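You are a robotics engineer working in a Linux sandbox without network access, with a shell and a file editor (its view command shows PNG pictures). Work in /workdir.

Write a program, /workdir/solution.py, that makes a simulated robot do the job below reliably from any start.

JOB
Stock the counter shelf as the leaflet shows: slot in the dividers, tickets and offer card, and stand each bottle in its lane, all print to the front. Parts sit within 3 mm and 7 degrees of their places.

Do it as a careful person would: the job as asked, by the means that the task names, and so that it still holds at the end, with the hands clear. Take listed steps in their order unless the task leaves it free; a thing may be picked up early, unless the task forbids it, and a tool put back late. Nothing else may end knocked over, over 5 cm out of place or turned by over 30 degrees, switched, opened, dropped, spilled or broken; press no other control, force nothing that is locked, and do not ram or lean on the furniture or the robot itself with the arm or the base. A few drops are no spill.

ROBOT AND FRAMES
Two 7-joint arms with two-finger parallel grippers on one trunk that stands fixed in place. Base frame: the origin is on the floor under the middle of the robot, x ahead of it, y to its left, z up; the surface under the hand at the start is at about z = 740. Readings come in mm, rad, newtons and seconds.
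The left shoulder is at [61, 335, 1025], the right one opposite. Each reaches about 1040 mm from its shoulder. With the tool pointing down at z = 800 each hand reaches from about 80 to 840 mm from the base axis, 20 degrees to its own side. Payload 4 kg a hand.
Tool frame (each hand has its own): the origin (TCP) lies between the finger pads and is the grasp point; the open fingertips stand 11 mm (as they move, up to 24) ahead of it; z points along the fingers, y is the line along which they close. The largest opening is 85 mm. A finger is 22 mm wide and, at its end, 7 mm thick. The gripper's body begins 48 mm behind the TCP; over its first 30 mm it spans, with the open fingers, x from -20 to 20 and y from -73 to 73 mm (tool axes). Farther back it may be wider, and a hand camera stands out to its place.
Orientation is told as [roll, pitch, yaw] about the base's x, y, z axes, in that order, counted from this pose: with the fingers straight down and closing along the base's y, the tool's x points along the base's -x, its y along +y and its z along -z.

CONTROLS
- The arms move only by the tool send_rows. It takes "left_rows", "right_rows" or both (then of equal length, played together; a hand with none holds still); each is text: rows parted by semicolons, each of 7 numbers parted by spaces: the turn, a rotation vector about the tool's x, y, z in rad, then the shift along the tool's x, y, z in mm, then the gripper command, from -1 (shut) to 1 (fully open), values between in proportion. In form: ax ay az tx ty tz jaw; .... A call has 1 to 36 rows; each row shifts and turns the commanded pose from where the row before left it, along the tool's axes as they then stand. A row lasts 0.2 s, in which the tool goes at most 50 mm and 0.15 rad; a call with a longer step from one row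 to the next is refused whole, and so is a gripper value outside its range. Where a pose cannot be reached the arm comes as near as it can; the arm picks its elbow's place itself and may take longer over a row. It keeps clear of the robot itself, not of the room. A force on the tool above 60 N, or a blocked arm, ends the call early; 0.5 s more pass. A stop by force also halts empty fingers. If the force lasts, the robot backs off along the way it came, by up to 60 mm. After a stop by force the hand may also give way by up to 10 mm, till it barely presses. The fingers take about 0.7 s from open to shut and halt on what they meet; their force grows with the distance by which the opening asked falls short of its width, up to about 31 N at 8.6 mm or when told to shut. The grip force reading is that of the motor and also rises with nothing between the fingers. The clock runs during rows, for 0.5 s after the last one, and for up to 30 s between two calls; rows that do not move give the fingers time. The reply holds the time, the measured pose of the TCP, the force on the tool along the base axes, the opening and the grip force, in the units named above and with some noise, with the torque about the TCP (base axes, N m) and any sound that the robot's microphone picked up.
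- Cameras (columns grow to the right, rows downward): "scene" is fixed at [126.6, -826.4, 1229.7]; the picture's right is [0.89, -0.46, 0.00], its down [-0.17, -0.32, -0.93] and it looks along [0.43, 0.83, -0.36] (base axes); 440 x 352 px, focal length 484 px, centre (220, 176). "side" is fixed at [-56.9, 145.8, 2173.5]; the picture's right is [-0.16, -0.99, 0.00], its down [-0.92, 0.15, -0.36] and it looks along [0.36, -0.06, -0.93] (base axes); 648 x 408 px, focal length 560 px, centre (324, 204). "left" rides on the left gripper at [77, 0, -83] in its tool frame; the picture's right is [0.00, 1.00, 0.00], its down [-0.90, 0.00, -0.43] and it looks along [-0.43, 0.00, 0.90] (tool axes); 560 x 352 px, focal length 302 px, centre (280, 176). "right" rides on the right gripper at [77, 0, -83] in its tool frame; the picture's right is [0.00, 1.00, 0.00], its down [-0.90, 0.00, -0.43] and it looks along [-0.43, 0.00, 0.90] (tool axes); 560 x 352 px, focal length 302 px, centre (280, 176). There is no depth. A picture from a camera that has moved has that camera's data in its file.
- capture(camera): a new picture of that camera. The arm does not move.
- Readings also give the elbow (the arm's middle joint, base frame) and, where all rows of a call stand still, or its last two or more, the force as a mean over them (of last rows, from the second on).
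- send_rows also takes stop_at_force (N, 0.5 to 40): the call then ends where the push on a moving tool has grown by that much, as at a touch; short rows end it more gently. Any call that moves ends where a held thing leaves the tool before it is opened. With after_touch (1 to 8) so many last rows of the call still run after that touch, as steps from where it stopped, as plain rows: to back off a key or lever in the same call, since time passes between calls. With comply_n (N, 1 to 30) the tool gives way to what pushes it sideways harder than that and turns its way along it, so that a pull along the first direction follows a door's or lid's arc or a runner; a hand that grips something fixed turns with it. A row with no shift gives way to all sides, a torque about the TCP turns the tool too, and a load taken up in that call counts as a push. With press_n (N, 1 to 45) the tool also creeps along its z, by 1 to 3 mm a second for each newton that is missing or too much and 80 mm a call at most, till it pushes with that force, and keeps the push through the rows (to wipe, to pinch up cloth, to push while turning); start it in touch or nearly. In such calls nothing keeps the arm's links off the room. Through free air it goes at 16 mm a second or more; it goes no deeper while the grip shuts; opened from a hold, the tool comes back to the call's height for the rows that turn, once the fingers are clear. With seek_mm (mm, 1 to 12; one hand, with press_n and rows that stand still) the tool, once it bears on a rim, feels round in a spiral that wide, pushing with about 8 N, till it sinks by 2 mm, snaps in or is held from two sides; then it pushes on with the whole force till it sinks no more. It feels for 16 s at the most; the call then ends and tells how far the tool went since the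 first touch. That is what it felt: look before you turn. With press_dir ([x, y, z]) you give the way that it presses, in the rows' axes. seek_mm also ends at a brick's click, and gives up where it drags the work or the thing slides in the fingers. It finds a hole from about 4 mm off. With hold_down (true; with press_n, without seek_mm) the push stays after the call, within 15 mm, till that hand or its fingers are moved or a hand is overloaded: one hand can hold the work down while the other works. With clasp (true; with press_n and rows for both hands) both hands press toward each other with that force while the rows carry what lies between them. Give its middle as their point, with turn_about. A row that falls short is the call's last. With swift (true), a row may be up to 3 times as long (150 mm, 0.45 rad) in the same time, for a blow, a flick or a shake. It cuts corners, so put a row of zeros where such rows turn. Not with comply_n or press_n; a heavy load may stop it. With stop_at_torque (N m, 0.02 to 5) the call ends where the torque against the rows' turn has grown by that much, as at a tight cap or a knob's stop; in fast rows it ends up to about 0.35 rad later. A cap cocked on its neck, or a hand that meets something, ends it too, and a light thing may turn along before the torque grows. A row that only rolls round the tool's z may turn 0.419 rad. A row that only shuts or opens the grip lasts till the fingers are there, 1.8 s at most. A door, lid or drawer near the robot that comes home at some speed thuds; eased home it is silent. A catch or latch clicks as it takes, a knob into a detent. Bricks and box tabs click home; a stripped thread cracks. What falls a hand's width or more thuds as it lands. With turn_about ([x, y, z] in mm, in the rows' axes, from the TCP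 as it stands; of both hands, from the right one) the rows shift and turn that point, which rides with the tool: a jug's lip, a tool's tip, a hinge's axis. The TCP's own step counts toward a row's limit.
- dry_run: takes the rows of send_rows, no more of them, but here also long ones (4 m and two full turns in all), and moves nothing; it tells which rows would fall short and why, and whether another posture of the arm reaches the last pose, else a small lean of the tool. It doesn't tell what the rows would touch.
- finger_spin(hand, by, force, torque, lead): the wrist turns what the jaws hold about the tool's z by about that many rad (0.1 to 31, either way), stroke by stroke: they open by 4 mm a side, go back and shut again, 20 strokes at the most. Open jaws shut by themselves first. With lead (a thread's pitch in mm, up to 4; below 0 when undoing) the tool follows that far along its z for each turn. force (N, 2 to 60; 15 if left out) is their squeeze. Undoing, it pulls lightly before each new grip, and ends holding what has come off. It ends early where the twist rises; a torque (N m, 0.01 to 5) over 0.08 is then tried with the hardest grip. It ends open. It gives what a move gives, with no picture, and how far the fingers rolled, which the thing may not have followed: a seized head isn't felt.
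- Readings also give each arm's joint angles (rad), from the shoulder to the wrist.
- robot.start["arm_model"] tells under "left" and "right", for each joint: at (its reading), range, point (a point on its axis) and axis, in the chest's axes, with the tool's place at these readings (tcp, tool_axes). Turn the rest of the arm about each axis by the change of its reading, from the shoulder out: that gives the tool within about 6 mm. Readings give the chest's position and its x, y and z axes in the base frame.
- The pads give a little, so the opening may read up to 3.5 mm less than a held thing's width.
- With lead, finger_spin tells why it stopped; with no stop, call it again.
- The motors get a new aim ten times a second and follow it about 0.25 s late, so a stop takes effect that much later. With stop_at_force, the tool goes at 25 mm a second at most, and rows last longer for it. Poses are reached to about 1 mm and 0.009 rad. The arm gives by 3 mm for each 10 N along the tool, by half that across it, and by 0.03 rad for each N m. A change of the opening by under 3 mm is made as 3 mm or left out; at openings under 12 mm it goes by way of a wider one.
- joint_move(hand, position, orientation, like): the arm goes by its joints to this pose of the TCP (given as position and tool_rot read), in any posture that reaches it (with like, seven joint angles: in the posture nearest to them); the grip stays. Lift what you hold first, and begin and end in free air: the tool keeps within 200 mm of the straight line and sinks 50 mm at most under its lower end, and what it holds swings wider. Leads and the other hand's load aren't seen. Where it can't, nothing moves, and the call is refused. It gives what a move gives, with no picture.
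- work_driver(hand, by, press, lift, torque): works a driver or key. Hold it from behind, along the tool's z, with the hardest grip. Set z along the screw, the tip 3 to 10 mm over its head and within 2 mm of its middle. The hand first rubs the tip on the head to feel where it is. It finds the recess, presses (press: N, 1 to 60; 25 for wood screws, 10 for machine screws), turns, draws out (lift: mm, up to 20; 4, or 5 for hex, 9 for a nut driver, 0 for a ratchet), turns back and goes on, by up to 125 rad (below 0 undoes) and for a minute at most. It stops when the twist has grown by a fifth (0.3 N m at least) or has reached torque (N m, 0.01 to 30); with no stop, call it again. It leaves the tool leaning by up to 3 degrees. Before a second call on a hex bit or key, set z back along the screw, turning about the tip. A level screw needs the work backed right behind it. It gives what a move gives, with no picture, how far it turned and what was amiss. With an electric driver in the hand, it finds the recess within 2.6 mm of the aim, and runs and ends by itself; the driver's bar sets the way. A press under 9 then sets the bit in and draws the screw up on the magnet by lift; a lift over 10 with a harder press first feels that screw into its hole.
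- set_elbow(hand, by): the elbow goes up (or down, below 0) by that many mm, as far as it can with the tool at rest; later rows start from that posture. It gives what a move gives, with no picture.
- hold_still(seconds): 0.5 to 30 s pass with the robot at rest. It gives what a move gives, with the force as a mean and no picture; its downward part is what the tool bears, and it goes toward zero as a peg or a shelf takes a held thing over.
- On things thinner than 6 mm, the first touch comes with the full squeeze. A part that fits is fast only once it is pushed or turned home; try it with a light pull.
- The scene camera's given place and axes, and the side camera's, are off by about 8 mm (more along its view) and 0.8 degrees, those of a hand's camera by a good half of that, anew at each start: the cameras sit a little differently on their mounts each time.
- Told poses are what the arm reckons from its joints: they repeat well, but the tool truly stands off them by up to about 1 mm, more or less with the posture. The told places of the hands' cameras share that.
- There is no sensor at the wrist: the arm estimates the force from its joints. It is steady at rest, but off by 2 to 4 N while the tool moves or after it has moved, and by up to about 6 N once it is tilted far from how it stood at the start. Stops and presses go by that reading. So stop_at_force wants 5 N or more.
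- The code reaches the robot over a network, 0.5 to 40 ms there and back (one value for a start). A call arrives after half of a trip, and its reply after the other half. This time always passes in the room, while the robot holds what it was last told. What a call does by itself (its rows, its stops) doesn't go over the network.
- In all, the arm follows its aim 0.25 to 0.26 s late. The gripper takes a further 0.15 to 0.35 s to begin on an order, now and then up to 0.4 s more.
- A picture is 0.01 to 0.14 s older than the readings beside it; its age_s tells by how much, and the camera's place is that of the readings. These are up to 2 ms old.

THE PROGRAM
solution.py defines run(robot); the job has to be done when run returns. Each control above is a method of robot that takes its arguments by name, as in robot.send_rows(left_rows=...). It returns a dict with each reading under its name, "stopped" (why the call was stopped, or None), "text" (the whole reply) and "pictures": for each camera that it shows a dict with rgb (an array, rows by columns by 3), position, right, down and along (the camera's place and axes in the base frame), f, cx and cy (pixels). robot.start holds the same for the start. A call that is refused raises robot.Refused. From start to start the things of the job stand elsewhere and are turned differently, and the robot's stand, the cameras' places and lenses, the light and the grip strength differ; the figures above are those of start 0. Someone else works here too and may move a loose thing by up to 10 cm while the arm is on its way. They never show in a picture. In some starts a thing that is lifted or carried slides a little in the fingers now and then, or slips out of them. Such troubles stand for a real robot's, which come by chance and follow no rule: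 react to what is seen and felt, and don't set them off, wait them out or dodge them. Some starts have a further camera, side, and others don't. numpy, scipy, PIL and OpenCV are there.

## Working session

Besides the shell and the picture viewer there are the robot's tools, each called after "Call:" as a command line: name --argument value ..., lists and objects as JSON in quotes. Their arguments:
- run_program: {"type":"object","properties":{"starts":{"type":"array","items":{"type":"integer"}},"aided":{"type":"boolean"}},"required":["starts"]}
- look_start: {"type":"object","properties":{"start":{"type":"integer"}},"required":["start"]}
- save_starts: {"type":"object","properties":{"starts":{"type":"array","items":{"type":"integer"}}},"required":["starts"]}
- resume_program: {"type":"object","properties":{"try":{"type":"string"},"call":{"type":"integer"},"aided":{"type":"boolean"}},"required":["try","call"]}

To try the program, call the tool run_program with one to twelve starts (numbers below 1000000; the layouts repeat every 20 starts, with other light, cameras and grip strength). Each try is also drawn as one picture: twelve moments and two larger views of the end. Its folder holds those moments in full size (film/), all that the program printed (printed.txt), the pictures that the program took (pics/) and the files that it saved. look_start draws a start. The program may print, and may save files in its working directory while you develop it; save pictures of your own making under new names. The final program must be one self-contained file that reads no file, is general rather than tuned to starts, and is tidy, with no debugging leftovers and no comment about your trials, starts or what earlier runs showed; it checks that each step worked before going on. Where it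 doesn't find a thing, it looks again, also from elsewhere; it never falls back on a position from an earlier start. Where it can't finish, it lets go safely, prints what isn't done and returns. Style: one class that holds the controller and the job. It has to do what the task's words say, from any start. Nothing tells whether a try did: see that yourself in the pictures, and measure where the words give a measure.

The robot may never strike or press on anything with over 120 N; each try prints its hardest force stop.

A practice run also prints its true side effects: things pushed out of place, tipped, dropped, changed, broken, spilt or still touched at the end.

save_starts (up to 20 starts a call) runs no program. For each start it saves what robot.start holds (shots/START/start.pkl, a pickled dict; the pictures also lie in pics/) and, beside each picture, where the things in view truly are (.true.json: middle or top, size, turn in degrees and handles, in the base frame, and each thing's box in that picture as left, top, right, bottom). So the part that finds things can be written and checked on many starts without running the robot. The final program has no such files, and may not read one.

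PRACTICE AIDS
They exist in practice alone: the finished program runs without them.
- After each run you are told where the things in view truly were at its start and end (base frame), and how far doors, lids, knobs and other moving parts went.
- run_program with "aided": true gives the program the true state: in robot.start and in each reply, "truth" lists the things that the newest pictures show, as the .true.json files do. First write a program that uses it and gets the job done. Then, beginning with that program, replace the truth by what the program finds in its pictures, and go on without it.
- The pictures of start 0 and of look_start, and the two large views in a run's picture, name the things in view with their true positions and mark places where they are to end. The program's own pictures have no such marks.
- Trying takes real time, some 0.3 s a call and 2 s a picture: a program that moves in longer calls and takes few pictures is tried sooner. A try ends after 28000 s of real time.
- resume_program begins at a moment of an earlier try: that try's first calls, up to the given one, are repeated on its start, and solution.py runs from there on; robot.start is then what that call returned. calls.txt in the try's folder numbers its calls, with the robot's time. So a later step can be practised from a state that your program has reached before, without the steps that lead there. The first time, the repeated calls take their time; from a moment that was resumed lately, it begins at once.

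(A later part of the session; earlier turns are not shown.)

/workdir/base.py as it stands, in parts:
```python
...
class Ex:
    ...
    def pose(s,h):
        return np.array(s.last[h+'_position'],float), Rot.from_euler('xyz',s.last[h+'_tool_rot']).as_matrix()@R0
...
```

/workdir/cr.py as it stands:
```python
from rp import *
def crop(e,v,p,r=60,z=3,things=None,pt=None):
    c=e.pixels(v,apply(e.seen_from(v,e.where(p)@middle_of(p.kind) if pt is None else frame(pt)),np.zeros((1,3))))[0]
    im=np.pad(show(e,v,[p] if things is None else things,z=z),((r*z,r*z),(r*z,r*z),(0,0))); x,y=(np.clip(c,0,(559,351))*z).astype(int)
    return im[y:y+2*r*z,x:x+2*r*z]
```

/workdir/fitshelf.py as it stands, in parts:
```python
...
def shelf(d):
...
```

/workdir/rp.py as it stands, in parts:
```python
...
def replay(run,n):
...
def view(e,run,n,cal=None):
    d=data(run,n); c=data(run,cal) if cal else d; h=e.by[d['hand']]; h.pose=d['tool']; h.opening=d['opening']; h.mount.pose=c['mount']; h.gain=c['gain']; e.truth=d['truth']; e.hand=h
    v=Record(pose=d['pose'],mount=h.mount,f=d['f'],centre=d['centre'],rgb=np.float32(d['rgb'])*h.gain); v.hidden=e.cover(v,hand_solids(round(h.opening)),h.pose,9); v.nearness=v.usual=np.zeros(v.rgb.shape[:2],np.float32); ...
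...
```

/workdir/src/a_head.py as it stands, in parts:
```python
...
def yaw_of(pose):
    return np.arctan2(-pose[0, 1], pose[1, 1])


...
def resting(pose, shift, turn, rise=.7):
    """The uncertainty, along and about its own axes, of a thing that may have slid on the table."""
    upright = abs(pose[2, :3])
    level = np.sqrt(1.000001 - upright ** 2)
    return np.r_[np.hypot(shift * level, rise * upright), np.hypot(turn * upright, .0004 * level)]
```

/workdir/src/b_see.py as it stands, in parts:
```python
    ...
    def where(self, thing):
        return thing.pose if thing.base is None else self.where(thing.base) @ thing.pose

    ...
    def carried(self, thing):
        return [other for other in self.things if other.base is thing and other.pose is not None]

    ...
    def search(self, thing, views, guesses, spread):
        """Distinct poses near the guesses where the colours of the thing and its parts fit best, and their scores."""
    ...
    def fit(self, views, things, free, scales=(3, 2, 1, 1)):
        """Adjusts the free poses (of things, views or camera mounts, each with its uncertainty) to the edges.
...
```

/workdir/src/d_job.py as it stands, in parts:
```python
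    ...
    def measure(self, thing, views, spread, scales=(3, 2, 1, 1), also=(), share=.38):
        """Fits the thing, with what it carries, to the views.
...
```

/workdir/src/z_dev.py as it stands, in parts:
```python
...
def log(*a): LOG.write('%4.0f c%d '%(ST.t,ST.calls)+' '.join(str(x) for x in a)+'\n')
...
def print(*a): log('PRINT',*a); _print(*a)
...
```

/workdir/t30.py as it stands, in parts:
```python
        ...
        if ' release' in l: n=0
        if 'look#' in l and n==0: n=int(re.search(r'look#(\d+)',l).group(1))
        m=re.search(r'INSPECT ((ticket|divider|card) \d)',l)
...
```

Call:
run_program --starts '[50,51,52,53,54,55,56,57,58,59,41,42]' --aided true

```text
start 50: the program ran to its end; ended at 1937 s after 1044 calls; force stops 0; side effects: none; picture: runs/031_start50/film.png
truly, at the start (base frame, mm): counter shelf middle [506.0, 52.0, 827.0], turned -84.0 degrees; shelf divider middle [287.0, 143.0, 776.0], turned -81.0 degrees; shelf divider middle [324.0, 149.0, 776.0], turned -81.0 degrees; shelf divider middle [302.0, 42.0, 776.0], turned -81.0 degrees; shelf divider middle [340.0, 48.0, 776.0], turned -81.0 degrees; shelf ticket middle [368.0, -132.0, 768.0], turned -81.0 degrees; shelf ticket middle [318.0, -58.0, 768.0], turned -81.0 degrees; shelf ticket middle [399.0, -86.0, 768.0], turned -81.0 degrees; shelf ticket middle [330.0, -137.0, 768.0], turned -81.0 degrees; shelf ticket middle [356.0, -53.0, 768.0], turned -81.0 degrees; special offer card middle [370.0, 104.0, 787.0], turned -81.0 degrees; small toilet gel bottle middle [419.0, -270.0, 819.0], turned -59.0 degrees; small toilet gel bottle middle [521.0, -348.0, 819.0], turned 121.0 degrees; small floor cleaner bottle middle [432.0, -350.0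, 819.0], turned -26.0 degrees; small floor cleaner bottle middle [586.0, -237.0, 819.0], turned -114.0 degrees; small dish liquid bottle middle [503.0, -253.0, 819.0], turned 51.0 degrees
truly, at the end (base frame, mm): counter shelf middle [506.0, 52.0, 827.0], turned -84.0 degrees; shelf divider middle [516.0, -49.0, 776.0], turned 5.0 degrees; shelf divider middle [496.0, 154.0, 776.0], turned 5.0 degrees; shelf divider middle [509.0, 19.0, 776.0], turned 6.0 degrees; shelf divider middle [503.0, 87.0, 776.0], turned 6.0 degrees; shelf ticket middle [427.0, 181.0, 768.0], turned -84.0 degrees; shelf ticket middle [434.0, 115.0, 768.0], turned -84.0 degrees; shelf ticket middle [440.0, 47.0, 768.0], turned -84.0 degrees; shelf ticket middle [454.0, -88.0, 768.0], turned -84.0 degrees; shelf ticket middle [447.0, -21.0, 768.0], turned -84.0 degrees; special offer card middle [572.0, 59.0, 940.0], turned -84.0 degrees; small toilet gel bottle middle [514.0, 189.0, 823.0], turned -88.0 degrees; small toilet gel bottle middle [472.0, 187.0, 823.0], turned -81.0 degrees; small floor cleaner bottle middle [479.0, 119.0, 823.0], turned -82.0 degrees; small floor cleaner bottle middle [519.0, 123.0, 823.0], turned -84.0 degrees; small dish liquid bottle middle [526.0, 57.0, 823.0], turned -84.0 degrees
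Setback: the left hand has lost its part
Setback: the right hand finds no way

start 51: the program ran to its end; ended at 1418 s after 829 calls; force stops 0; side effects: none; picture: runs/031_start51/film.png
truly, at the start (base frame, mm): counter shelf middle [503.0, 23.0, 827.0], turned -87.0 degrees; shelf divider middle [306.0, 137.0, 776.0], turned -87.0 degrees; shelf divider middle [344.0, 138.0, 776.0], turned -87.0 degrees; shelf divider middle [311.0, 35.0, 776.0], turned -87.0 degrees; shelf divider middle [349.0, 37.0, 776.0], turned -87.0 degrees; shelf ticket middle [358.0, -145.0, 768.0], turned -87.0 degrees; shelf ticket middle [316.0, -67.0, 768.0], turned -87.0 degrees; shelf ticket middle [394.0, -104.0, 768.0], turned -87.0 degrees; shelf ticket middle [320.0, -147.0, 768.0], turned -87.0 degrees; shelf ticket middle [354.0, -65.0, 768.0], turned -87.0 degrees; special offer card middle [385.0, 89.0, 787.0], turned -87.0 degrees; small toilet gel bottle middle [414.0, -263.0, 819.0], turned -65.0 degrees; small toilet gel bottle middle [507.0, -351.0, 819.0], turned 115.0 degrees; small floor cleaner bottle middle [413.0, -369.0, 819.0], turned 11.0 degrees; small floor cleaner bottle middle [584.0, -249.0, 819.0], turned -120.0 degrees; small dish liquid bottle middle [499.0, -256.0, 819.0], turned 45.0 degrees
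truly, at the end (base frame, mm): counter shelf middle [503.0, 23.0, 827.0], turned -87.0 degrees; shelf divider middle [509.0, -79.0, 776.0], turned 3.0 degrees; shelf divider middle [496.0, 125.0, 776.0], turned 4.0 degrees; shelf divider middle [505.0, -11.0, 776.0], turned 3.0 degrees; shelf divider middle [502.0, 57.0, 776.0], turned 4.0 degrees; shelf ticket middle [429.0, 155.0, 768.0], turned -86.0 degrees; shelf ticket middle [433.0, 87.0, 768.0], turned -87.0 degrees; shelf ticket middle [437.0, 19.0, 768.0], turned -87.0 degrees; shelf ticket middle [445.0, -117.0, 768.0], turned -87.0 degrees; shelf ticket middle [441.0, -48.0, 768.0], turned -87.0 degrees; special offer card middle [570.0, 27.0, 940.0], turned -87.0 degrees; small toilet gel bottle middle [515.0, 161.0, 823.0], turned -85.0 degrees; small toilet gel bottle middle [474.0, 158.0, 823.0], turned -86.0 degrees; small floor cleaner bottle middle [478.0, 89.0, 823.0], turned -87.0 degrees; small floor cleaner bottle middle [519.0, 93.0, 823.0], turned -85.0 degrees; small dish liquid bottle middle [524.0, 25.0, 823.0], turned -86.0 degrees

start 52: the program ran to its end; ended at 1512 s after 839 calls; force stops 0; side effects: none; picture: runs/031_start52/film.png
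truly, at the start (base frame, mm): counter shelf middle [576.0, -69.0, 827.0], turned -88.0 degrees; shelf divider middle [385.0, 119.0, 776.0], turned -96.0 degrees; shelf divider middle [423.0, 115.0, 776.0], turned -96.0 degrees; shelf divider middle [374.0, 18.0, 776.0], turned -96.0 degrees; shelf divider middle [412.0, 14.0, 776.0], turned -96.0 degrees; shelf ticket middle [393.0, -167.0, 768.0], turned -96.0 degrees; shelf ticket middle [364.0, -84.0, 768.0], turned -96.0 degrees; shelf ticket middle [435.0, -132.0, 768.0], turned -96.0 degrees; shelf ticket middle [355.0, -163.0, 768.0], turned -96.0 degrees; shelf ticket middle [402.0, -88.0, 768.0], turned -96.0 degrees; special offer card middle [455.0, 60.0, 787.0], turned -96.0 degrees; small toilet gel bottle middle [424.0, -311.0, 819.0], turned -73.0 degrees; small toilet gel bottle middle [504.0, -411.0, 819.0], turned 107.0 degrees; small floor cleaner bottle middle [419.0, -407.0, 819.0], turned -18.0 degrees; small floor cleaner bottle middle [589.0, -328.0, 819.0], turned 56.0 degrees; small dish liquid bottle middle [509.0, -315.0, 819.0], turned 37.0 degrees
truly, at the end (base frame, mm): counter shelf middle [576.0, -69.0, 827.0], turned -88.0 degrees; shelf divider middle [578.0, -171.0, 776.0], turned 2.0 degrees; shelf divider middle [577.0, -104.0, 776.0], turned 2.0 degrees; shelf divider middle [574.0, -36.0, 776.0], turned 2.0 degrees; shelf divider middle [572.0, 33.0, 776.0], turned 2.0 degrees; shelf ticket middle [505.0, 64.0, 768.0], turned -88.0 degrees; shelf ticket middle [507.0, -3.0, 768.0], turned -88.0 degrees; shelf ticket middle [510.0, -71.0, 768.0], turned -88.0 degrees; shelf ticket middle [514.0, -208.0, 768.0], turned -88.0 degrees; shelf ticket middle [512.0, -140.0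, 768.0], turned -88.0 degrees; special offer card middle [642.0, -67.0, 940.0], turned -88.0 degrees; small toilet gel bottle middle [591.0, 68.0, 823.0], turned -86.0 degrees; small toilet gel bottle middle [551.0, 65.0, 823.0], turned -87.0 degrees; small floor cleaner bottle middle [553.0, -2.0, 823.0], turned -88.0 degrees; small floor cleaner bottle middle [594.0, 0.0, 823.0], turned -89.0 degrees; small dish liquid bottle middle [595.0, -67.0, 823.0], turned -87.0 degrees

start 53: the program ran to its end; ended at 1553 s after 857 calls; force stops 0; side effects: none; picture: runs/031_start53/film.png
truly, at the start (base frame, mm): counter shelf middle [519.0, -15.0, 827.0], turned -101.0 degrees; shelf divider middle [343.0, 156.0, 776.0], turned -97.0 degrees; shelf divider middle [380.0, 152.0, 776.0], turned -97.0 degrees; shelf divider middle [331.0, 55.0, 776.0], turned -97.0 degrees; shelf divider middle [368.0, 51.0, 776.0], turned -97.0 degrees; shelf ticket middle [347.0, -130.0, 768.0], turned -97.0 degrees; shelf ticket middle [319.0, -46.0, 768.0], turned -97.0 degrees; shelf ticket middle [390.0, -95.0, 768.0], turned -97.0 degrees; shelf ticket middle [310.0, -126.0, 768.0], turned -97.0 degrees; shelf ticket middle [357.0, -51.0, 768.0], turned -97.0 degrees; special offer card middle [412.0, 97.0, 787.0], turned -97.0 degrees; small toilet gel bottle middle [381.0, -271.0, 819.0], turned -72.0 degrees; small toilet gel bottle middle [461.0, -357.0, 819.0], turned -81.0 degrees; small floor cleaner bottle middle [380.0, -382.0, 819.0], turned -29.0 degrees; small floor cleaner bottle middle [551.0, -277.0, 819.0], turned -127.0 degrees; small dish liquid bottle middle [466.0, -274.0, 819.0], turned 38.0 degrees
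truly, at the end (base frame, mm): counter shelf middle [519.0, -15.0, 827.0], turned -101.0 degrees; shelf divider middle [501.0, -116.0, 776.0], turned -11.0 degrees; shelf divider middle [538.0, 85.0, 776.0], turned -11.0 degrees; shelf divider middle [514.0, -49.0, 776.0], turned -11.0 degrees; shelf divider middle [526.0, 18.0, 776.0], turned -11.0 degrees; shelf ticket middle [480.0, 130.0, 768.0], turned -101.0 degrees; shelf ticket middle [467.0, 64.0, 768.0], turned -101.0 degrees; shelf ticket middle [455.0, -3.0, 768.0], turned -101.0 degrees; shelf ticket middle [430.0, -137.0, 768.0], turned -101.0 degrees; shelf ticket middle [442.0, -70.0, 768.0], turned -100.0 degrees; special offer card middle [585.0, -28.0, 940.0], turned -101.0 degrees; small toilet gel bottle middle [564.0, 115.0, 823.0], turned -101.0 degrees; small toilet gel bottle middle [524.0, 123.0, 823.0], turned -98.0 degrees; small floor cleaner bottle middle [512.0, 56.0, 823.0], turned -99.0 degrees; small floor cleaner bottle middle [551.0, 47.0, 823.0], turned -101.0 degrees; small dish liquid bottle middle [540.0, -19.0, 823.0], turned -100.0 degrees
Setback: the red bottle 9 is not as it was

start 54: the program ran to its end; ended at 1631 s after 915 calls; force stops 0; side effects: none; picture: runs/031_start54/film.png
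truly, at the start (base frame, mm): counter shelf middle [557.0, 57.0, 827.0], turned -80.0 degrees; shelf divider middle [332.0, 202.0, 776.0], turned -89.0 degrees; shelf divider middle [370.0, 203.0, 776.0], turned -89.0 degrees; shelf divider middle [334.0, 100.0, 776.0], turned -89.0 degrees; shelf divider middle [372.0, 101.0, 776.0], turned -89.0 degrees; shelf ticket middle [376.0, -81.0, 768.0], turned -89.0 degrees; shelf ticket middle [337.0, -2.0, 768.0], turned -89.0 degrees; shelf ticket middle [413.0, -41.0, 768.0], turned -89.0 degrees; shelf ticket middle [338.0, -82.0, 768.0], turned -89.0 degrees; shelf ticket middle [375.0, -1.0, 768.0], turned -89.0 degrees; special offer card middle [409.0, 152.0, 787.0], turned -89.0 degrees; small toilet gel bottle middle [428.0, -210.0, 819.0], turned 79.0 degrees; small toilet gel bottle middle [517.0, -311.0, 819.0], turned 116.0 degrees; small floor cleaner bottle middle [432.0, -300.0, 819.0], turned 156.0 degrees; small floor cleaner bottle middle [592.0, -207.0, 819.0], turned -119.0 degrees; small dish liquid bottle middle [507.0, -215.0, 819.0], turned 46.0 degrees
truly, at the end (base frame, mm): counter shelf middle [557.0, 57.0, 827.0], turned -80.0 degrees; shelf divider middle [575.0, -43.0, 776.0], turned 10.0 degrees; shelf divider middle [538.0, 157.0, 776.0], turned 11.0 degrees; shelf divider middle [562.0, 23.0, 776.0], turned 10.0 degrees; shelf divider middle [551.0, 90.0, 776.0], turned 10.0 degrees; shelf ticket middle [467.0, 178.0, 768.0], turned -79.0 degrees; shelf ticket middle [480.0, 111.0, 768.0], turned -80.0 degrees; shelf ticket middle [492.0, 45.0, 768.0], turned -80.0 degrees; shelf ticket middle [517.0, -89.0, 768.0], turned -80.0 degrees; shelf ticket middle [504.0, -23.0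, 768.0], turned -80.0 degrees; special offer card middle [622.0, 69.0, 940.0], turned -80.0 degrees; small toilet gel bottle middle [552.0, 195.0, 823.0], turned -80.0 degrees; small toilet gel bottle middle [511.0, 186.0, 823.0], turned -80.0 degrees; small floor cleaner bottle middle [525.0, 120.0, 823.0], turned -75.0 degrees; small floor cleaner bottle middle [565.0, 126.0, 823.0], turned -79.0 degrees; small dish liquid bottle middle [576.0, 61.0, 823.0], turned -80.0 degrees
Setback: the left hand cannot make room

start 55: the program ran to its end; ended at 1576 s after 893 calls; force stops 0; side effects: none; picture: runs/031_start55/film.png
truly, at the start (base frame, mm): counter shelf middle [502.0, 32.0, 827.0], turned -96.0 degrees; shelf divider middle [302.0, 166.0, 776.0], turned -95.0 degrees; shelf divider middle [339.0, 163.0, 776.0], turned -95.0 degrees; shelf divider middle [293.0, 64.0, 776.0], turned -95.0 degrees; shelf divider middle [331.0, 61.0, 776.0], turned -95.0 degrees; shelf ticket middle [317.0, -120.0, 768.0], turned -95.0 degrees; shelf ticket middle [285.0, -37.0, 768.0], turned -95.0 degrees; shelf ticket middle [358.0, -83.0, 768.0], turned -95.0 degrees; shelf ticket middle [279.0, -117.0, 768.0], turned -95.0 degrees; shelf ticket middle [323.0, -40.0, 768.0], turned -95.0 degrees; special offer card middle [373.0, 109.0, 787.0], turned -95.0 degrees; small toilet gel bottle middle [331.0, -263.0, 819.0], turned 175.0 degrees; small toilet gel bottle middle [410.0, -360.0, 819.0], turned 102.0 degrees; small floor cleaner bottle middle [326.0, -349.0, 819.0], turned -23.0 degrees; small floor cleaner bottle middle [517.0, -287.0, 819.0], turned 73.0 degrees; small dish liquid bottle middle [431.0, -274.0, 819.0],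 turned -6.0 degrees
truly, at the end (base frame, mm): counter shelf middle [502.0, 32.0, 827.0], turned -96.0 degrees; shelf divider middle [491.0, -70.0, 776.0], turned -6.0 degrees; shelf divider middle [512.0, 133.0, 776.0], turned -6.0 degrees; shelf divider middle [497.0, -2.0, 776.0], turned -6.0 degrees; shelf divider middle [506.0, 66.0, 776.0], turned -6.0 degrees; shelf ticket middle [450.0, 174.0, 768.0], turned -96.0 degrees; shelf ticket middle [443.0, 107.0, 768.0], turned -95.0 degrees; shelf ticket middle [436.0, 38.0, 768.0], turned -96.0 degrees; shelf ticket middle [421.0, -98.0, 768.0], turned -96.0 degrees; shelf ticket middle [429.0, -29.0, 768.0], turned -96.0 degrees; special offer card middle [567.0, 25.0, 940.0], turned -96.0 degrees; small toilet gel bottle middle [535.0, 166.0, 823.0], turned -96.0 degrees; small toilet gel bottle middle [495.0, 169.0, 823.0], turned -95.0 degrees; small floor cleaner bottle middle [488.0, 102.0, 823.0], turned -95.0 degrees; small floor cleaner bottle middle [529.0, 97.0, 823.0], turned -97.0 degrees; small dish liquid bottle middle [521.0, 30.0, 823.0], turned -96.0 degrees
Setback: the left hand fell short by 63 mm

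start 56: the program ran to its end; ended at 2172 s after 1161 calls; force stops 0; side effects: none; picture: runs/031_start56/film.png
truly, at the start (base frame, mm): counter shelf middle [634.0, 38.0, 827.0], turned -84.0 degrees; shelf divider middle [414.0, 179.0, 776.0], turned -89.0 degrees; shelf divider middle [452.0, 180.0, 776.0], turned -89.0 degrees; shelf divider middle [416.0, 77.0, 776.0], turned -89.0 degrees; shelf divider middle [454.0, 78.0, 776.0], turned -89.0 degrees; shelf ticket middle [458.0, -104.0, 768.0], turned -89.0 degrees; shelf ticket middle [418.0, -25.0, 768.0], turned -89.0 degrees; shelf ticket middle [495.0, -63.0, 768.0], turned -89.0 degrees; shelf ticket middle [420.0, -105.0, 768.0], turned -89.0 degrees; shelf ticket middle [456.0, -24.0, 768.0], turned -89.0 degrees; special offer card middle [491.0, 130.0, 787.0], turned -89.0 degrees; small toilet gel bottle middle [511.0, -220.0, 819.0], turned 99.0 degrees; small toilet gel bottle middle [615.0, -319.0, 819.0], turned 108.0 degrees; small floor cleaner bottle middle [513.0, -329.0, 819.0], turned -13.0 degrees; small floor cleaner bottle middle [679.0, -227.0, 819.0], turned -123.0 degrees; small dish liquid bottle middle [594.0, -230.0, 819.0], turned 42.0 degrees
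truly, at the end (base frame, mm): counter shelf middle [634.0, 38.0, 827.0], turned -84.0 degrees; shelf divider middle [646.0, -63.0, 776.0], turned 7.0 degrees; shelf divider middle [623.0, 139.0, 776.0], turned 6.0 degrees; shelf divider middle [638.0, 4.0, 776.0], turned 7.0 degrees; shelf divider middle [629.0, 71.0, 776.0], turned 6.0 degrees; shelf ticket middle [554.0, 167.0, 768.0], turned -84.0 degrees; shelf ticket middle [560.0, 97.0, 768.0], turned -84.0 degrees; shelf ticket middle [568.0, 30.0, 768.0], turned -84.0 degrees; shelf ticket middle [584.0, -105.0, 768.0], turned -84.0 degrees; shelf ticket middle [576.0, -37.0, 768.0], turned -84.0 degrees; special offer card middle [491.0, 130.0, 787.0], turned -89.0 degrees; small toilet gel bottle middle [640.0, 174.0, 823.0], turned -81.0 degrees; small toilet gel bottle middle [615.0, -319.0, 819.0], turned 108.0 degrees; small floor cleaner bottle middle [513.0, -329.0, 819.0], turned -13.0 degrees; small floor cleaner bottle middle [646.0, 108.0, 823.0], turned -81.0 degrees; small dish liquid bottle middle [655.0, 40.0, 823.0], turned -85.0 degrees
Setback: the left hand has lost its part
Setback: the left hand has lost its part
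Setback: the left hand has lost its part
Setback: the red bottle 8 does not go into its place
Setback: the red bottle 8 does not go into its place
Setback: the red bottle 8 is not seen in the right hand
Setback: the red bottle 8 is not seen in the right hand
Setback: the red bottle 8 is not seen in the right hand
Setback: the red bottle 8 is not seen in the right hand
Setback: the red bottle 8 is not seen in the right hand
Setback: the red bottle 8 is not seen in the right hand
Setback: the red bottle 8 is not seen in the right hand
Setback: the red bottle 8 is not seen in the right hand
Setback: the red bottle 8 is not seen in the right hand
Stopped, as there were too many setbacks. Not done: red bottle, blue bottle, green bottle, yellow bottle, card.

start 57: the program ran to its end; ended at 1443 s after 781 calls; force stops 0; side effects: none; picture: runs/031_start57/film.png
truly, at the start (base frame, mm): counter shelf middle [477.0, 80.0, 827.0], turned -97.0 degrees; shelf divider middle [262.0, 223.0, 776.0], turned -88.0 degrees; shelf divider middle [300.0, 224.0, 776.0], turned -88.0 degrees; shelf divider middle [265.0, 121.0, 776.0], turned -88.0 degrees; shelf divider middle [303.0, 122.0, 776.0], turned -88.0 degrees; shelf ticket middle [309.0, -60.0, 768.0], turned -88.0 degrees; shelf ticket middle [268.0, 19.0, 768.0], turned -88.0 degrees; shelf ticket middle [346.0, -19.0, 768.0], turned -88.0 degrees; shelf ticket middle [271.0, -61.0, 768.0], turned -88.0 degrees; shelf ticket middle [306.0, 20.0, 768.0], turned -88.0 degrees; special offer card middle [340.0, 174.0, 787.0], turned -88.0 degrees; small toilet gel bottle middle [333.0, -183.0, 819.0], turned -69.0 degrees; small toilet gel bottle middle [419.0, -278.0, 819.0], turned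 111.0 degrees; small floor cleaner bottle middle [337.0, -292.0, 819.0], turned 22.0 degrees; small floor cleaner bottle middle [503.0, -181.0, 819.0], turned -124.0 degrees; small dish liquid bottle middle [418.0, -182.0, 819.0], turned 41.0 degrees
truly, at the end (base frame, mm): counter shelf middle [477.0, 80.0, 827.0], turned -97.0 degrees; shelf divider middle [465.0, -21.0, 776.0], turned -7.0 degrees; shelf divider middle [488.0, 182.0, 776.0], turned -7.0 degrees; shelf divider middle [472.0, 46.0, 776.0], turned -7.0 degrees; shelf divider middle [481.0, 114.0, 776.0], turned -7.0 degrees; shelf ticket middle [428.0, 224.0, 768.0], turned -97.0 degrees; shelf ticket middle [419.0, 155.0, 768.0], turned -97.0 degrees; shelf ticket middle [411.0, 88.0, 768.0], turned -97.0 degrees; shelf ticket middle [395.0, -48.0, 768.0], turned -97.0 degrees; shelf ticket middle [403.0, 20.0, 768.0], turned -97.0 degrees; special offer card middle [339.0, 174.0, 787.0], turned -88.0 degrees; small toilet gel bottle middle [514.0, 213.0, 823.0], turned -100.0 degrees; small toilet gel bottle middle [419.0, -278.0, 819.0], turned 111.0 degrees; small floor cleaner bottle middle [337.0, -292.0, 819.0], turned 22.0 degrees; small floor cleaner bottle middle [506.0, 146.0, 823.0], turned -98.0 degrees; small dish liquid bottle middle [496.0, 78.0, 823.0], turned -97.0 degrees
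Setback: the rack is not to be seen
Setback: the left hand has lost its part
Stopped, as the red bottle 9 is nowhere to be seen. Not done: red bottle, blue bottle, green bottle, yellow bottle, card.

start 58: the program ran to its end; ended at 1571 s after 864 calls; force stops 0; side effects: none; picture: runs/031_start58/film.png
truly, at the start (base frame, mm): counter shelf middle [637.0, 32.0, 827.0], turned -88.0 degrees; shelf divider middle [437.0, 139.0, 776.0], turned -87.0 degrees; shelf divider middle [475.0, 141.0, 776.0], turned -87.0 degrees; shelf divider middle [442.0, 37.0, 776.0], turned -87.0 degrees; shelf divider middle [480.0, 39.0, 776.0], turned -87.0 degrees; shelf ticket middle [489.0, -143.0, 768.0], turned -87.0 degrees; shelf ticket middle [447.0, -65.0, 768.0], turned -87.0 degrees; shelf ticket middle [525.0, -101.0, 768.0], turned -87.0 degrees; shelf ticket middle [451.0, -145.0, 768.0], turned -87.0 degrees; shelf ticket middle [485.0, -63.0, 768.0], turned -87.0 degrees; special offer card middle [516.0, 92.0, 787.0], turned -87.0 degrees; small toilet gel bottle middle [535.0, -306.0, 819.0], turned -57.0 degrees; small toilet gel bottle middle [637.0, -369.0, 819.0], turned 120.0 degrees; small floor cleaner bottle middle [554.0, -384.0, 819.0], turned -5.0 degrees; small floor cleaner bottle middle [705.0, -260.0, 819.0], turned -115.0 degrees; small dish liquid bottle middle [621.0, -275.0, 819.0], turned 50.0 degrees
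truly, at the end (base frame, mm): counter shelf middle [637.0, 32.0, 827.0], turned -88.0 degrees; shelf divider middle [640.0, -70.0, 776.0], turned 2.0 degrees; shelf divider middle [634.0, 134.0, 776.0], turned 2.0 degrees; shelf divider middle [637.0, -2.0, 776.0], turned 2.0 degrees; shelf divider middle [635.0, 66.0, 776.0], turned 2.0 degrees; shelf ticket middle [565.0, 165.0, 768.0], turned -88.0 degrees; shelf ticket middle [569.0, 97.0, 768.0], turned -88.0 degrees; shelf ticket middle [571.0, 29.0, 768.0], turned -88.0 degrees; shelf ticket middle [575.0, -106.0, 768.0], turned -88.0 degrees; shelf ticket middle [573.0, -37.0, 768.0], turned -88.0 degrees; special offer card middle [704.0, 34.0, 940.0], turned -88.0 degrees; small toilet gel bottle middle [652.0, 169.0, 823.0], turned -90.0 degrees; small toilet gel bottle middle [612.0, 165.0, 823.0], turned -85.0 degrees; small floor cleaner bottle middle [613.0, 98.0, 823.0], turned -88.0 degrees; small floor cleaner bottle middle [656.0, 99.0, 823.0], turned -87.0 degrees; small dish liquid bottle middle [656.0, 32.0, 823.0], turned -86.0 degrees

start 59: the program ran to its end; ended at 1404 s after 777 calls; force stops 0; side effects: none; picture: runs/031_start59/film.png
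truly, at the start (base frame, mm): counter shelf middle [594.0, 31.0, 827.0], turned -89.0 degrees; shelf divider middle [362.0, 150.0, 776.0], turned -84.0 degrees; shelf divider middle [400.0, 154.0, 776.0], turned -84.0 degrees; shelf divider middle [373.0, 49.0, 776.0], turned -84.0 degrees; shelf divider middle [410.0, 53.0, 776.0], turned -84.0 degrees; shelf ticket middle [430.0, -128.0, 768.0], turned -84.0 degrees; shelf ticket middle [384.0, -53.0, 768.0], turned -84.0 degrees; shelf ticket middle [463.0, -85.0, 768.0], turned -84.0 degrees; shelf ticket middle [392.0, -132.0, 768.0], turned -84.0 degrees; shelf ticket middle [421.0, -49.0, 768.0], turned -84.0 degrees; special offer card middle [443.0, 107.0, 787.0], turned -84.0 degrees; small toilet gel bottle middle [463.0, -256.0, 819.0], turned -69.0 degrees; small toilet gel bottle middle [550.0, -350.0, 819.0], turned 111.0 degrees; small floor cleaner bottle middle [474.0, -334.0, 819.0], turned 151.0 degrees; small floor cleaner bottle middle [642.0, -270.0, 819.0], turned -160.0 degrees; small dish liquid bottle middle [537.0, -261.0, 819.0], turned -31.0 degrees
truly, at the end (base frame, mm): counter shelf middle [594.0, 31.0, 827.0], turned -89.0 degrees; shelf divider middle [595.0, -70.0, 776.0], turned 1.0 degrees; shelf divider middle [591.0, 133.0, 776.0], turned 1.0 degrees; shelf divider middle [595.0, -3.0, 776.0], turned 1.0 degrees; shelf divider middle [594.0, 65.0, 776.0], turned 1.0 degrees; shelf ticket middle [526.0, 167.0, 768.0], turned -89.0 degrees; shelf ticket middle [526.0, 98.0, 768.0], turned -89.0 degrees; shelf ticket middle [528.0, 30.0, 768.0], turned -89.0 degrees; shelf ticket middle [530.0, -105.0, 768.0], turned -89.0 degrees; shelf ticket middle [529.0, -37.0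, 768.0], turned -89.0 degrees; special offer card middle [660.0, 32.0, 940.0], turned -89.0 degrees; small toilet gel bottle middle [612.0, 168.0, 823.0], turned -89.0 degrees; small toilet gel bottle middle [570.0, 168.0, 823.0], turned -90.0 degrees; small floor cleaner bottle middle [571.0, 99.0, 823.0], turned -89.0 degrees; small floor cleaner bottle middle [613.0, 101.0, 823.0], turned -89.0 degrees; small dish liquid bottle middle [614.0, 32.0, 823.0], turned -90.0 degrees

start 41: the program ran to its end; ended at 1843 s after 1050 calls; force stops 0; side effects: none; picture: runs/031_start41/film.png
truly, at the start (base frame, mm): counter shelf middle [620.0, 19.0, 827.0], turned -94.0 degrees; shelf divider middle [440.0, 192.0, 776.0], turned -96.0 degrees; shelf divider middle [478.0, 188.0, 776.0], turned -96.0 degrees; shelf divider middle [429.0, 91.0, 776.0], turned -96.0 degrees; shelf divider middle [466.0, 86.0, 776.0], turned -96.0 degrees; shelf ticket middle [447.0, -95.0, 768.0], turned -96.0 degrees; shelf ticket middle [418.0, -11.0, 768.0], turned -96.0 degrees; shelf ticket middle [489.0, -59.0, 768.0], turned -96.0 degrees; shelf ticket middle [409.0, -90.0, 768.0], turned -96.0 degrees; shelf ticket middle [455.0, -15.0, 768.0], turned -96.0 degrees; special offer card middle [510.0, 133.0, 787.0], turned -96.0 degrees; small toilet gel bottle middle [484.0, -230.0, 819.0], turned -73.0 degrees; small toilet gel bottle middle [582.0, -335.0, 819.0], turned -103.0 degrees; small floor cleaner bottle middle [480.0, -326.0, 819.0], turned -18.0 degrees; small floor cleaner bottle middle [665.0, -232.0, 819.0], turned -146.0 degrees; small dish liquid bottle middle [569.0, -234.0, 819.0], turned 37.0 degrees
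truly, at the end (base frame, mm): counter shelf middle [620.0, 19.0, 827.0], turned -94.0 degrees; shelf divider middle [613.0, -83.0, 776.0], turned -4.0 degrees; shelf divider middle [627.0, 120.0, 776.0], turned -4.0 degrees; shelf divider middle [617.0, -16.0, 776.0], turned -4.0 degrees; shelf divider middle [622.0, 52.0, 776.0], turned -4.0 degrees; shelf ticket middle [563.0, 158.0, 768.0], turned -94.0 degrees; shelf ticket middle [558.0, 92.0, 768.0], turned -94.0 degrees; shelf ticket middle [554.0, 22.0, 768.0], turned -93.0 degrees; shelf ticket middle [545.0, -113.0, 768.0], turned -94.0 degrees; shelf ticket middle [551.0, -44.0, 768.0], turned -94.0 degrees; special offer card middle [687.0, 15.0, 940.0], turned -94.0 degrees; small toilet gel bottle middle [649.0, 151.0, 823.0], turned -95.0 degrees; small toilet gel bottle middle [609.0, 156.0, 823.0], turned -94.0 degrees; small floor cleaner bottle middle [603.0, 88.0, 823.0], turned -98.0 degrees; small floor cleaner bottle middle [645.0, 84.0, 823.0], turned -96.0 degrees; small dish liquid bottle middle [641.0, 18.0, 823.0], turned -93.0 degrees
Setback: the left hand has lost its part
Setback: the left hand has lost its part
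Setback: the left hand has lost its part

start 42: the program ran to its end; ended at 1758 s after 967 calls; force stops 0; side effects: none; picture: runs/031_start42/film.png
truly, at the start (base frame, mm): counter shelf middle [596.0, 27.0, 827.0], turned -85.0 degrees; shelf divider middle [381.0, 161.0, 776.0], turned -88.0 degrees; shelf divider middle [419.0, 162.0, 776.0], turned -88.0 degrees; shelf divider middle [384.0, 59.0, 776.0], turned -88.0 degrees; shelf divider middle [422.0, 60.0, 776.0], turned -88.0 degrees; shelf ticket middle [427.0, -122.0, 768.0], turned -88.0 degrees; shelf ticket middle [387.0, -43.0, 768.0], turned -88.0 degrees; shelf ticket middle [464.0, -81.0, 768.0], turned -88.0 degrees; shelf ticket middle [389.0, -123.0, 768.0], turned -88.0 degrees; shelf ticket middle [425.0, -42.0, 768.0], turned -88.0 degrees; special offer card middle [458.0, 112.0, 787.0], turned -88.0 degrees; small toilet gel bottle middle [449.0, -236.0, 819.0], turned -24.0 degrees; small toilet gel bottle middle [551.0, -337.0, 819.0], turned 111.0 degrees; small floor cleaner bottle middle [466.0, -338.0, 819.0], turned -14.0 degrees; small floor cleaner bottle middle [634.0, -240.0, 819.0], turned -124.0 degrees; small dish liquid bottle middle [549.0, -241.0, 819.0], turned 41.0 degrees
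truly, at the end (base frame, mm): counter shelf middle [596.0, 27.0, 827.0], turned -85.0 degrees; shelf divider middle [604.0, -74.0, 776.0], turned 5.0 degrees; shelf divider middle [586.0, 129.0, 776.0], turned 5.0 degrees; shelf divider middle [599.0, -7.0, 776.0], turned 5.0 degrees; shelf divider middle [594.0, 61.0, 776.0], turned 5.0 degrees; shelf ticket middle [518.0, 157.0, 768.0], turned -85.0 degrees; shelf ticket middle [524.0, 90.0, 768.0], turned -85.0 degrees; shelf ticket middle [530.0, 21.0, 768.0], turned -85.0 degrees; shelf ticket middle [543.0, -115.0, 768.0], turned -85.0 degrees; shelf ticket middle [536.0, -48.0, 768.0], turned -85.0 degrees; special offer card middle [662.0, 33.0, 940.0], turned -84.0 degrees; small toilet gel bottle middle [603.0, 164.0, 823.0], turned -85.0 degrees; small toilet gel bottle middle [561.0, 161.0, 823.0], turned -78.0 degrees; small floor cleaner bottle middle [568.0, 92.0, 823.0], turned -84.0 degrees; small floor cleaner bottle middle [610.0, 96.0, 823.0], turned -84.0 degrees; small dish liquid bottle middle [615.0, 28.0, 823.0], turned -84.0 degrees
Setback: the right hand has lost its part
Setback: the left hand has lost its part
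```

```bash
cd /workdir && rm -rf src_old031; cp -r src src_old031; for f in runs/031*/log.txt; do echo $(dirname $f | cut -c15-) $(grep FINAL $f | grep -oE "b\([^)]*\)"); done; n=$(grep -n "PICK blue" runs/031_start42/log.txt | tail -1 | cut -d: -f1); tail -n +$n runs/031_start42/log.txt | grep -E "blue|LOAD|LOWER|release|held" | sed -E 's/  +/ /g; s/\[ /[/g; s/^ *[0-9]+ //' | cut -c1-125 | awk '/INSPECT/{print;exit}1'; grep "fit blue" runs/031_start42/log.txt | tail -2 | sed -E 's/  +/ /g'
```

```text
41 b(0.0,-2.8|-1) b(0.3,-1.8|-2) b(0.4,0.3|1) b(1.0,-0.4|0) b(-0.7,-0.4|-4)
42 b(-0.9,-0.6|0) b(-0.2,-0.8|1) b(-1.6,-0.8|1) b(-1.8,0.3|7) b(-1.2,-0.9|1)
50 b(0.4,-0.8|-4) b(-0.9,1.2|0) b(-0.2,3.1|0) b(-0.4,1.2|3) b(0.1,1.1|2)
51 b(-0.4,0.6|2) b(-0.4,0.7|2) b(0.5,0.7|1) b(-0.3,0.1|1) b(-0.4,-0.8|0)
52 b(-0.8,-0.0|2) b(-0.2,0.1|-1) b(-1.5,1.3|1) b(0.3,-1.6|1) b(-0.0,-0.4|0)
53 b(-0.3,-0.3|0) b(-0.6,-1.4|0) b(0.8,-0.1|1) b(0.1,0.2|3) b(0.6,0.3|2)
54 b(-0.6,0.2|0) b(-0.3,-1.8|1) b(-1.2,0.5|0) b(-1.3,-1.2|0) b(0.5,-0.5|5)
55 b(-1.7,0.3|0) b(-0.5,-0.8|-1) b(-1.5,-0.0|0) b(-0.6,-0.9|1) b(-0.6,-0.0|1)
56 b(0.8,-2.0|3) b(-0.7,-0.0|3) b(0.5,-0.4|-1)
57 b(0.1,0.1|-3) b(0.2,0.8|-1) b(-1.5,0.3|0)
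58 b(-0.6,-0.0|-2) b(0.8,-1.9|1) b(-1.6,-0.7|2) b(0.5,-2.6|3) b(-1.0,-1.4|0)
59 b(-0.2,0.3|0) b(-0.4,1.5|0) b(-0.6,0.7|-1) b(-1.0,1.0|-1) b(-1.2,0.2|0)
c915 PICK blue bottle 0 blue left 0.16 [562.2 160.9 887.5] y10.4 t0.0 grip [-3.2 0. 16.8] y180.0 t11.2
c918 fit blue bottle 0 85/141 b0.55 d [0.2 0.4 0. ] [0. -0. -3.7] Terr [0.2 0.6 0.5] -3 tt0
c926 held w 25.5 Terr [0.4 0.9 0.2] -3 tt0
c928 stopped: stopped in row 5 (left hand): the held thing left the tool; the commanded p [0.0, 39.5] [[560.1, 161.4, 1004.0]
c936 search blue bottle 0 [34. 30. 29.] [780.4 314.4 883.3] y-131.7 t0.0
c936 search blue bottle 0 [9. 9. 7.] [672. -89.2 759.6] y-73.0 t90.0
c936 fit blue bottle 0 193/314 b0.51 d [-6.3 -2.7 3.7] [0. 0. -0.2] [561.5 161.6 887.1] y12.6 t0.0 Terr [0.4 0.6 0.1] 1 tt0
c939 fit blue bottle 0 87/195 b0.38 d [0.7 -0. 0. ] [-0. 0. -3.2] Terr [0.5 0.7 0. ] -3 tt0
c939 INSPECT blue bottle 0 True [-1.4 0.3 -0.4] [0. 0. 4.2] Terr [0.5 0.7 0. ] -3 tt0 real 5632 cpu 171
1706 c936 fit blue bottle 0 193/314 b0.51 d [-6.3 -2.7 3.7] [ 0. 0. -0.2] [561.5 161.6 887.1] y12.6 t0.0 Terr [0.4 0.6 0.1] 1 tt0
1713 c939 fit blue bottle 0 87/195 b0.38 d [ 0.7 -0. 0. ] [-0. 0. -3.2] Terr [0.5 0.7 0. ] -3 tt0
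```

```bash
cd /workdir && cat > st.py <<'EOF'
import re,glob,sys,collections,numpy as np
np.set_printoptions(precision=1,suppress=True,linewidth=170)
R=collections.defaultdict(list); I=[]
for f in sum((glob.glob(f'runs/{r}*/log.txt') for r in sys.argv[1:]),[]):
    col=None
    for l in open(f):
        if 'PICK' in l: col=l.split()[3] if 'bottle' in l else None
        m=re.search(r'Terr \[(.*?)\] (-?\d+) tt',l)
        k=next((k for k in ('held w','release','INSPECT') if k in l),None)
        if k=='INSPECT' and 'bottle' in l:
            a=re.findall(r'\[(.*?)\]',l); I.append((f[5:16],l.split()[3],'True' in l,*map(float,a[0].split()[:2]),float(a[1].split()[2])))
        if col and m and k: R[k,col].append([*map(float,m.group(1).split()[:2]),float(m.group(2))])
for k in sorted(R): a=np.array(R[k]); a=a[abs(a[:,2])<30]; print(k,len(a),'mean',a.mean(0),'sd',a.std(0),'max',abs(a).max(0))
for c in ('red','blue','green','yellow'):
    a=np.array([i[3:] for i in I if i[1]==c and i[2]]); print(c,len(a),'seen off: mean',a.mean(0),'sd',a.std(0),'max',abs(a).max(0))
print([i for i in I if not i[2] and any(i[3:])])
EOF
python st.py 030 031
```

```text
('INSPECT', 'blue') 51 mean [-0.3  0.  -0.6] sd [0.6 0.6 1. ] max [2.2 1.2 3. ]
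('INSPECT', 'green') 49 mean [-0.6 -0.1 -0.2] sd [0.6 0.6 0.5] max [2.5 1.7 1. ]
('INSPECT', 'yellow') 36 mean [-2.5 -0.6  0.1] sd [12.7  2.4  0.6] max [39.3  9.1  1. ]
('held w', 'blue') 54 mean [ 0.3  0.1 -0.3] sd [0.8 0.6 1.3] max [2.5 1.5 3. ]
('held w', 'green') 49 mean [ 0.3  0.2 -0.2] sd [0.7 0.5 1.3] max [1.9 1.3 4. ]
('held w', 'yellow') 25 mean [ 0.2 -0.2 -0.4] sd [10.9  1.9  1.7] max [39.3  8.8  6. ]
('release', 'blue') 51 mean [ 0.5  0.2 -0.7] sd [0.8 0.6 2.2] max [2.3 1.4 8. ]
('release', 'green') 49 mean [ 0.6  0.  -0. ] sd [0.6 0.6 1.7] max [1.7 1.6 6. ]
('release', 'yellow') 31 mean [-9.7 -0.8 -0.3] sd [17.2  2.5  1.1] max [39.2  7.8  4. ]
red 91 seen off: mean [-0.3  0.1  0.2] sd [0.6 0.8 1.6] max [1.9 1.7 4.5]
blue 44 seen off: mean [-0.2 -0.1 -0. ] sd [0.5 0.7 2.1] max [1.4 1.7 4.4]
green 44 seen off: mean [-0.3 -0.2 -0. ] sd [0.6 1.  1.5] max [1.7 1.8 4.4]
yellow 42 seen off: mean [-0.5  0.1  0.6] sd [0.8 0.8 1.1] max [2.  1.9 3. ]
[('030_start48', 'yellow', False, -2.4, 0.3, -0.6), ('030_start48', 'blue', False, 0.0, -0.0, 7.4), ('030_start45', 'green', False, -1.9, 0.9, -0.2), ('030_start44', 'green', False, -0.8, 0.3, 5.1), ('030_start44', 'green', False, -2.5, 2.0, -0.6), ('030_start44', 'green', False, -3.2, 0.3, -1.1), ('030_start44', 'green', False, -2.1, 1.7, -1.0), ('030_start47', 'blue', False, 0.9, -1.9, 2.7), ('030_start47', 'yellow', False, -0.5, -2.2, 1.3), ('030_start47', 'yellow', False, -1.7, -1.4, 0.2), ('030_start47', 'blue', False, 1.1, -1.2, -2.0), ('030_start40', 'red', False, -1.1, -0.3, 6.6), ('030_start40', 'blue', False, -1.3, -2.1, 0.5), ('030_start40', 'blue', False, 2.1, -1.7, -0.2), ('030_start40', 'blue', False, 0.7, -2.1, 2.2), ('030_start40', 'yellow', False, 1.6, -2.4, 0.3), ('030_start46', 'red', False, -1.4, -2.8, -0.6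), ('030_start49', 'red', False, -0.0, 2.2, -1.4), ('030_start49', 'yellow', False, -2.5, 0.5, -0.5), ('030_start43', 'red', False, 2.2, 0.3, -1.2), ('030_start43', 'yellow', False, -3.0, -1.0, 1.1), ('030_start31', 'red', False, -1.6, -1.8, 0.7), ('030_start31', 'red', False, -2.5, -0.2, 0.6), ('030_start31', 'red', False, -1.8, -2.3, -0.3), ('030_start31', 'green', False, -2.0, -0.6, -0.8), ('031_start52', 'red', False, -2.3, -0.4, 1.3), ('031_start42', 'red', False, -0.1, 2.0, 0.6), ('031_start42', 'red', False, -2.3, -0.5, -1.4), ('031_start42', 'yellow', False, -2.8, -1.8, -0.0), ('031_start42', 'blue', False, -1.8, -1.4, 2.8), ('031_start42', 'blue', False, -0.5, -0.4, 5.4), ('031_start50', 'red', False, 2.4, -0.6, 1.3), ('031_start50', 'red', False, -1.3, 1.8, 3.4), ('031_start56', 'blue', False, -0.4, -0.5, -4.7), ('031_start56', 'red', False, -0.4, -2.1, -3.4), ('031_start41', 'red', False, -0.6, 2.1, 0.4), ('031_start41', 'red', False, -1.5, 1.4, -0.3), ('031_start41', 'blue', False, 1.5, -1.5, 5.9), ('031_start41', 'green', False, -0.8, -0.7, -5.2), ('031_start41', 'yellow', False, -2.4, -0.4, 1.1), ('031_start41', 'yellow', False, -2.9, -2.0, 1.1), ('031_start41', 'yellow', False, -2.7, -0.4, 0.8), ('031_start53', 'blue', False, -2.5, 1.0, 0.1), ('031_start53', 'red', False, 1.5, 0.1, -7.5), ('031_start54', 'red', False, 1.4, 1.5, 2.1), ('031_start54', 'yellow', False, 1.9, -1.5, 1.1), ('031_start58', 'yellow', False, -1.7, 1.1, 0.6), ('031_start58', 'green', False, 1.6, -1.2, -1.8), ('031_start55', 'green', False, -0.3, -2.6, 0.4)]
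```

```bash
cd /workdir && export OMP_NUM_THREADS=1 OPENBLAS_NUM_THREADS=1 && cat > t31.py <<'EOF'
from cr import *
import re,collections
R=collections.defaultdict(list)
def rel(e,b,T):
    sh=[x for x in T if x['name']=='counter shelf'][0]; p=e.where(b); c=p[:2,3]-e.shelf.pose[:2,3]
    B=[x for x in T if 'bottle' in x['name']]
    if not B: return
    x=min(B,key=lambda x:norm(p[:2,3]-x['centre'][:2])); d=c-(np.array(x['centre'][:2])-sh['centre'][:2])
    if norm(d)<8: return (*d,(np.degrees(yaw_of(p))-x['yaw']-90+180)%360-180)
for d in sorted(glob.glob('runs/03[01]*')):
    run=d[5:]; ns=[]
    for l in open(d+'/log.txt'):
        if 'look#' in l: ns.append(int(re.search(r'look#(\d+)',l).group(1)))
        m=re.search(r'INSPECT ((blue|green|yellow) bottle \d) True',l)
        if m:
            e,v=replay(run,ns[-1]); b=e.by[m.group(1)]; p=b.pose; sp=e.shelf.pose
            e.measure(e.shelf,[v],resting(np.eye(4),3,.02,.1)); e.measure(b,[v],resting(b.pose,3,.1,.03)); R['insp'].append(rel(e,b,e.truth))
            e.fit([v],[e.shelf]+[t for t in e.carried(e.shelf) if t.kind!='bottle'],[(v,np.array([.7,.7,.7,.002,.002,.002]))],(1,1)); e.measure(b,[v],resting(b.pose,3,.1,.03)); R['insp6'].append(rel(e,b,e.truth))
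        if 'PICK card' in l:
            e,v=replay(run,ns[-2]); T=e.truth; V=[v,view(e,run,ns[-1])]; T=T+e.truth
            B=[t for t in e.carried(e.shelf) if t.kind=='bottle' and t.colour!='red']
            e.measure(e.shelf,V,resting(np.eye(4),3,.02,.1))
            for b in B: e.measure(b,V,resting(b.pose,2,.05,.03)); R['rev'].append(rel(e,b,T))
            e.fit(V,[e.shelf]+e.carried(e.shelf),[(v,np.array([1,1,1,.003,.003,.003])) for v in V]+[(t,resting(t.pose,2,.05,.03)) for t in e.carried(e.shelf) if t.kind=='bottle'],(1,1,1))
            for b in B: R['rev6'].append(rel(e,b,T))
            break
for k in R: a=np.array([r for r in R[k] if r]); print(k,len(a),'mean',a.mean(0),'sd',a.std(0),'max',abs(a).max(0))
EOF
python -u t31.py
```

```text
insp 110 mean [ 0.03  0.13 -0.31] sd [0.48 0.54 0.73] max [1.18 1.24 3.11]
insp6 110 mean [-0.07  0.15 -0.37] sd [0.53 0.52 0.92] max [1.29 1.28 3.79]
rev 91 mean [0.21 0.14 0.03] sd [0.49 0.58 0.89] max [1.29 1.33 2.07]
rev6 91 mean [0.18 0.14 0.16] sd [0.51 0.52 1.  ] max [1.42 1.17 4.06]
```

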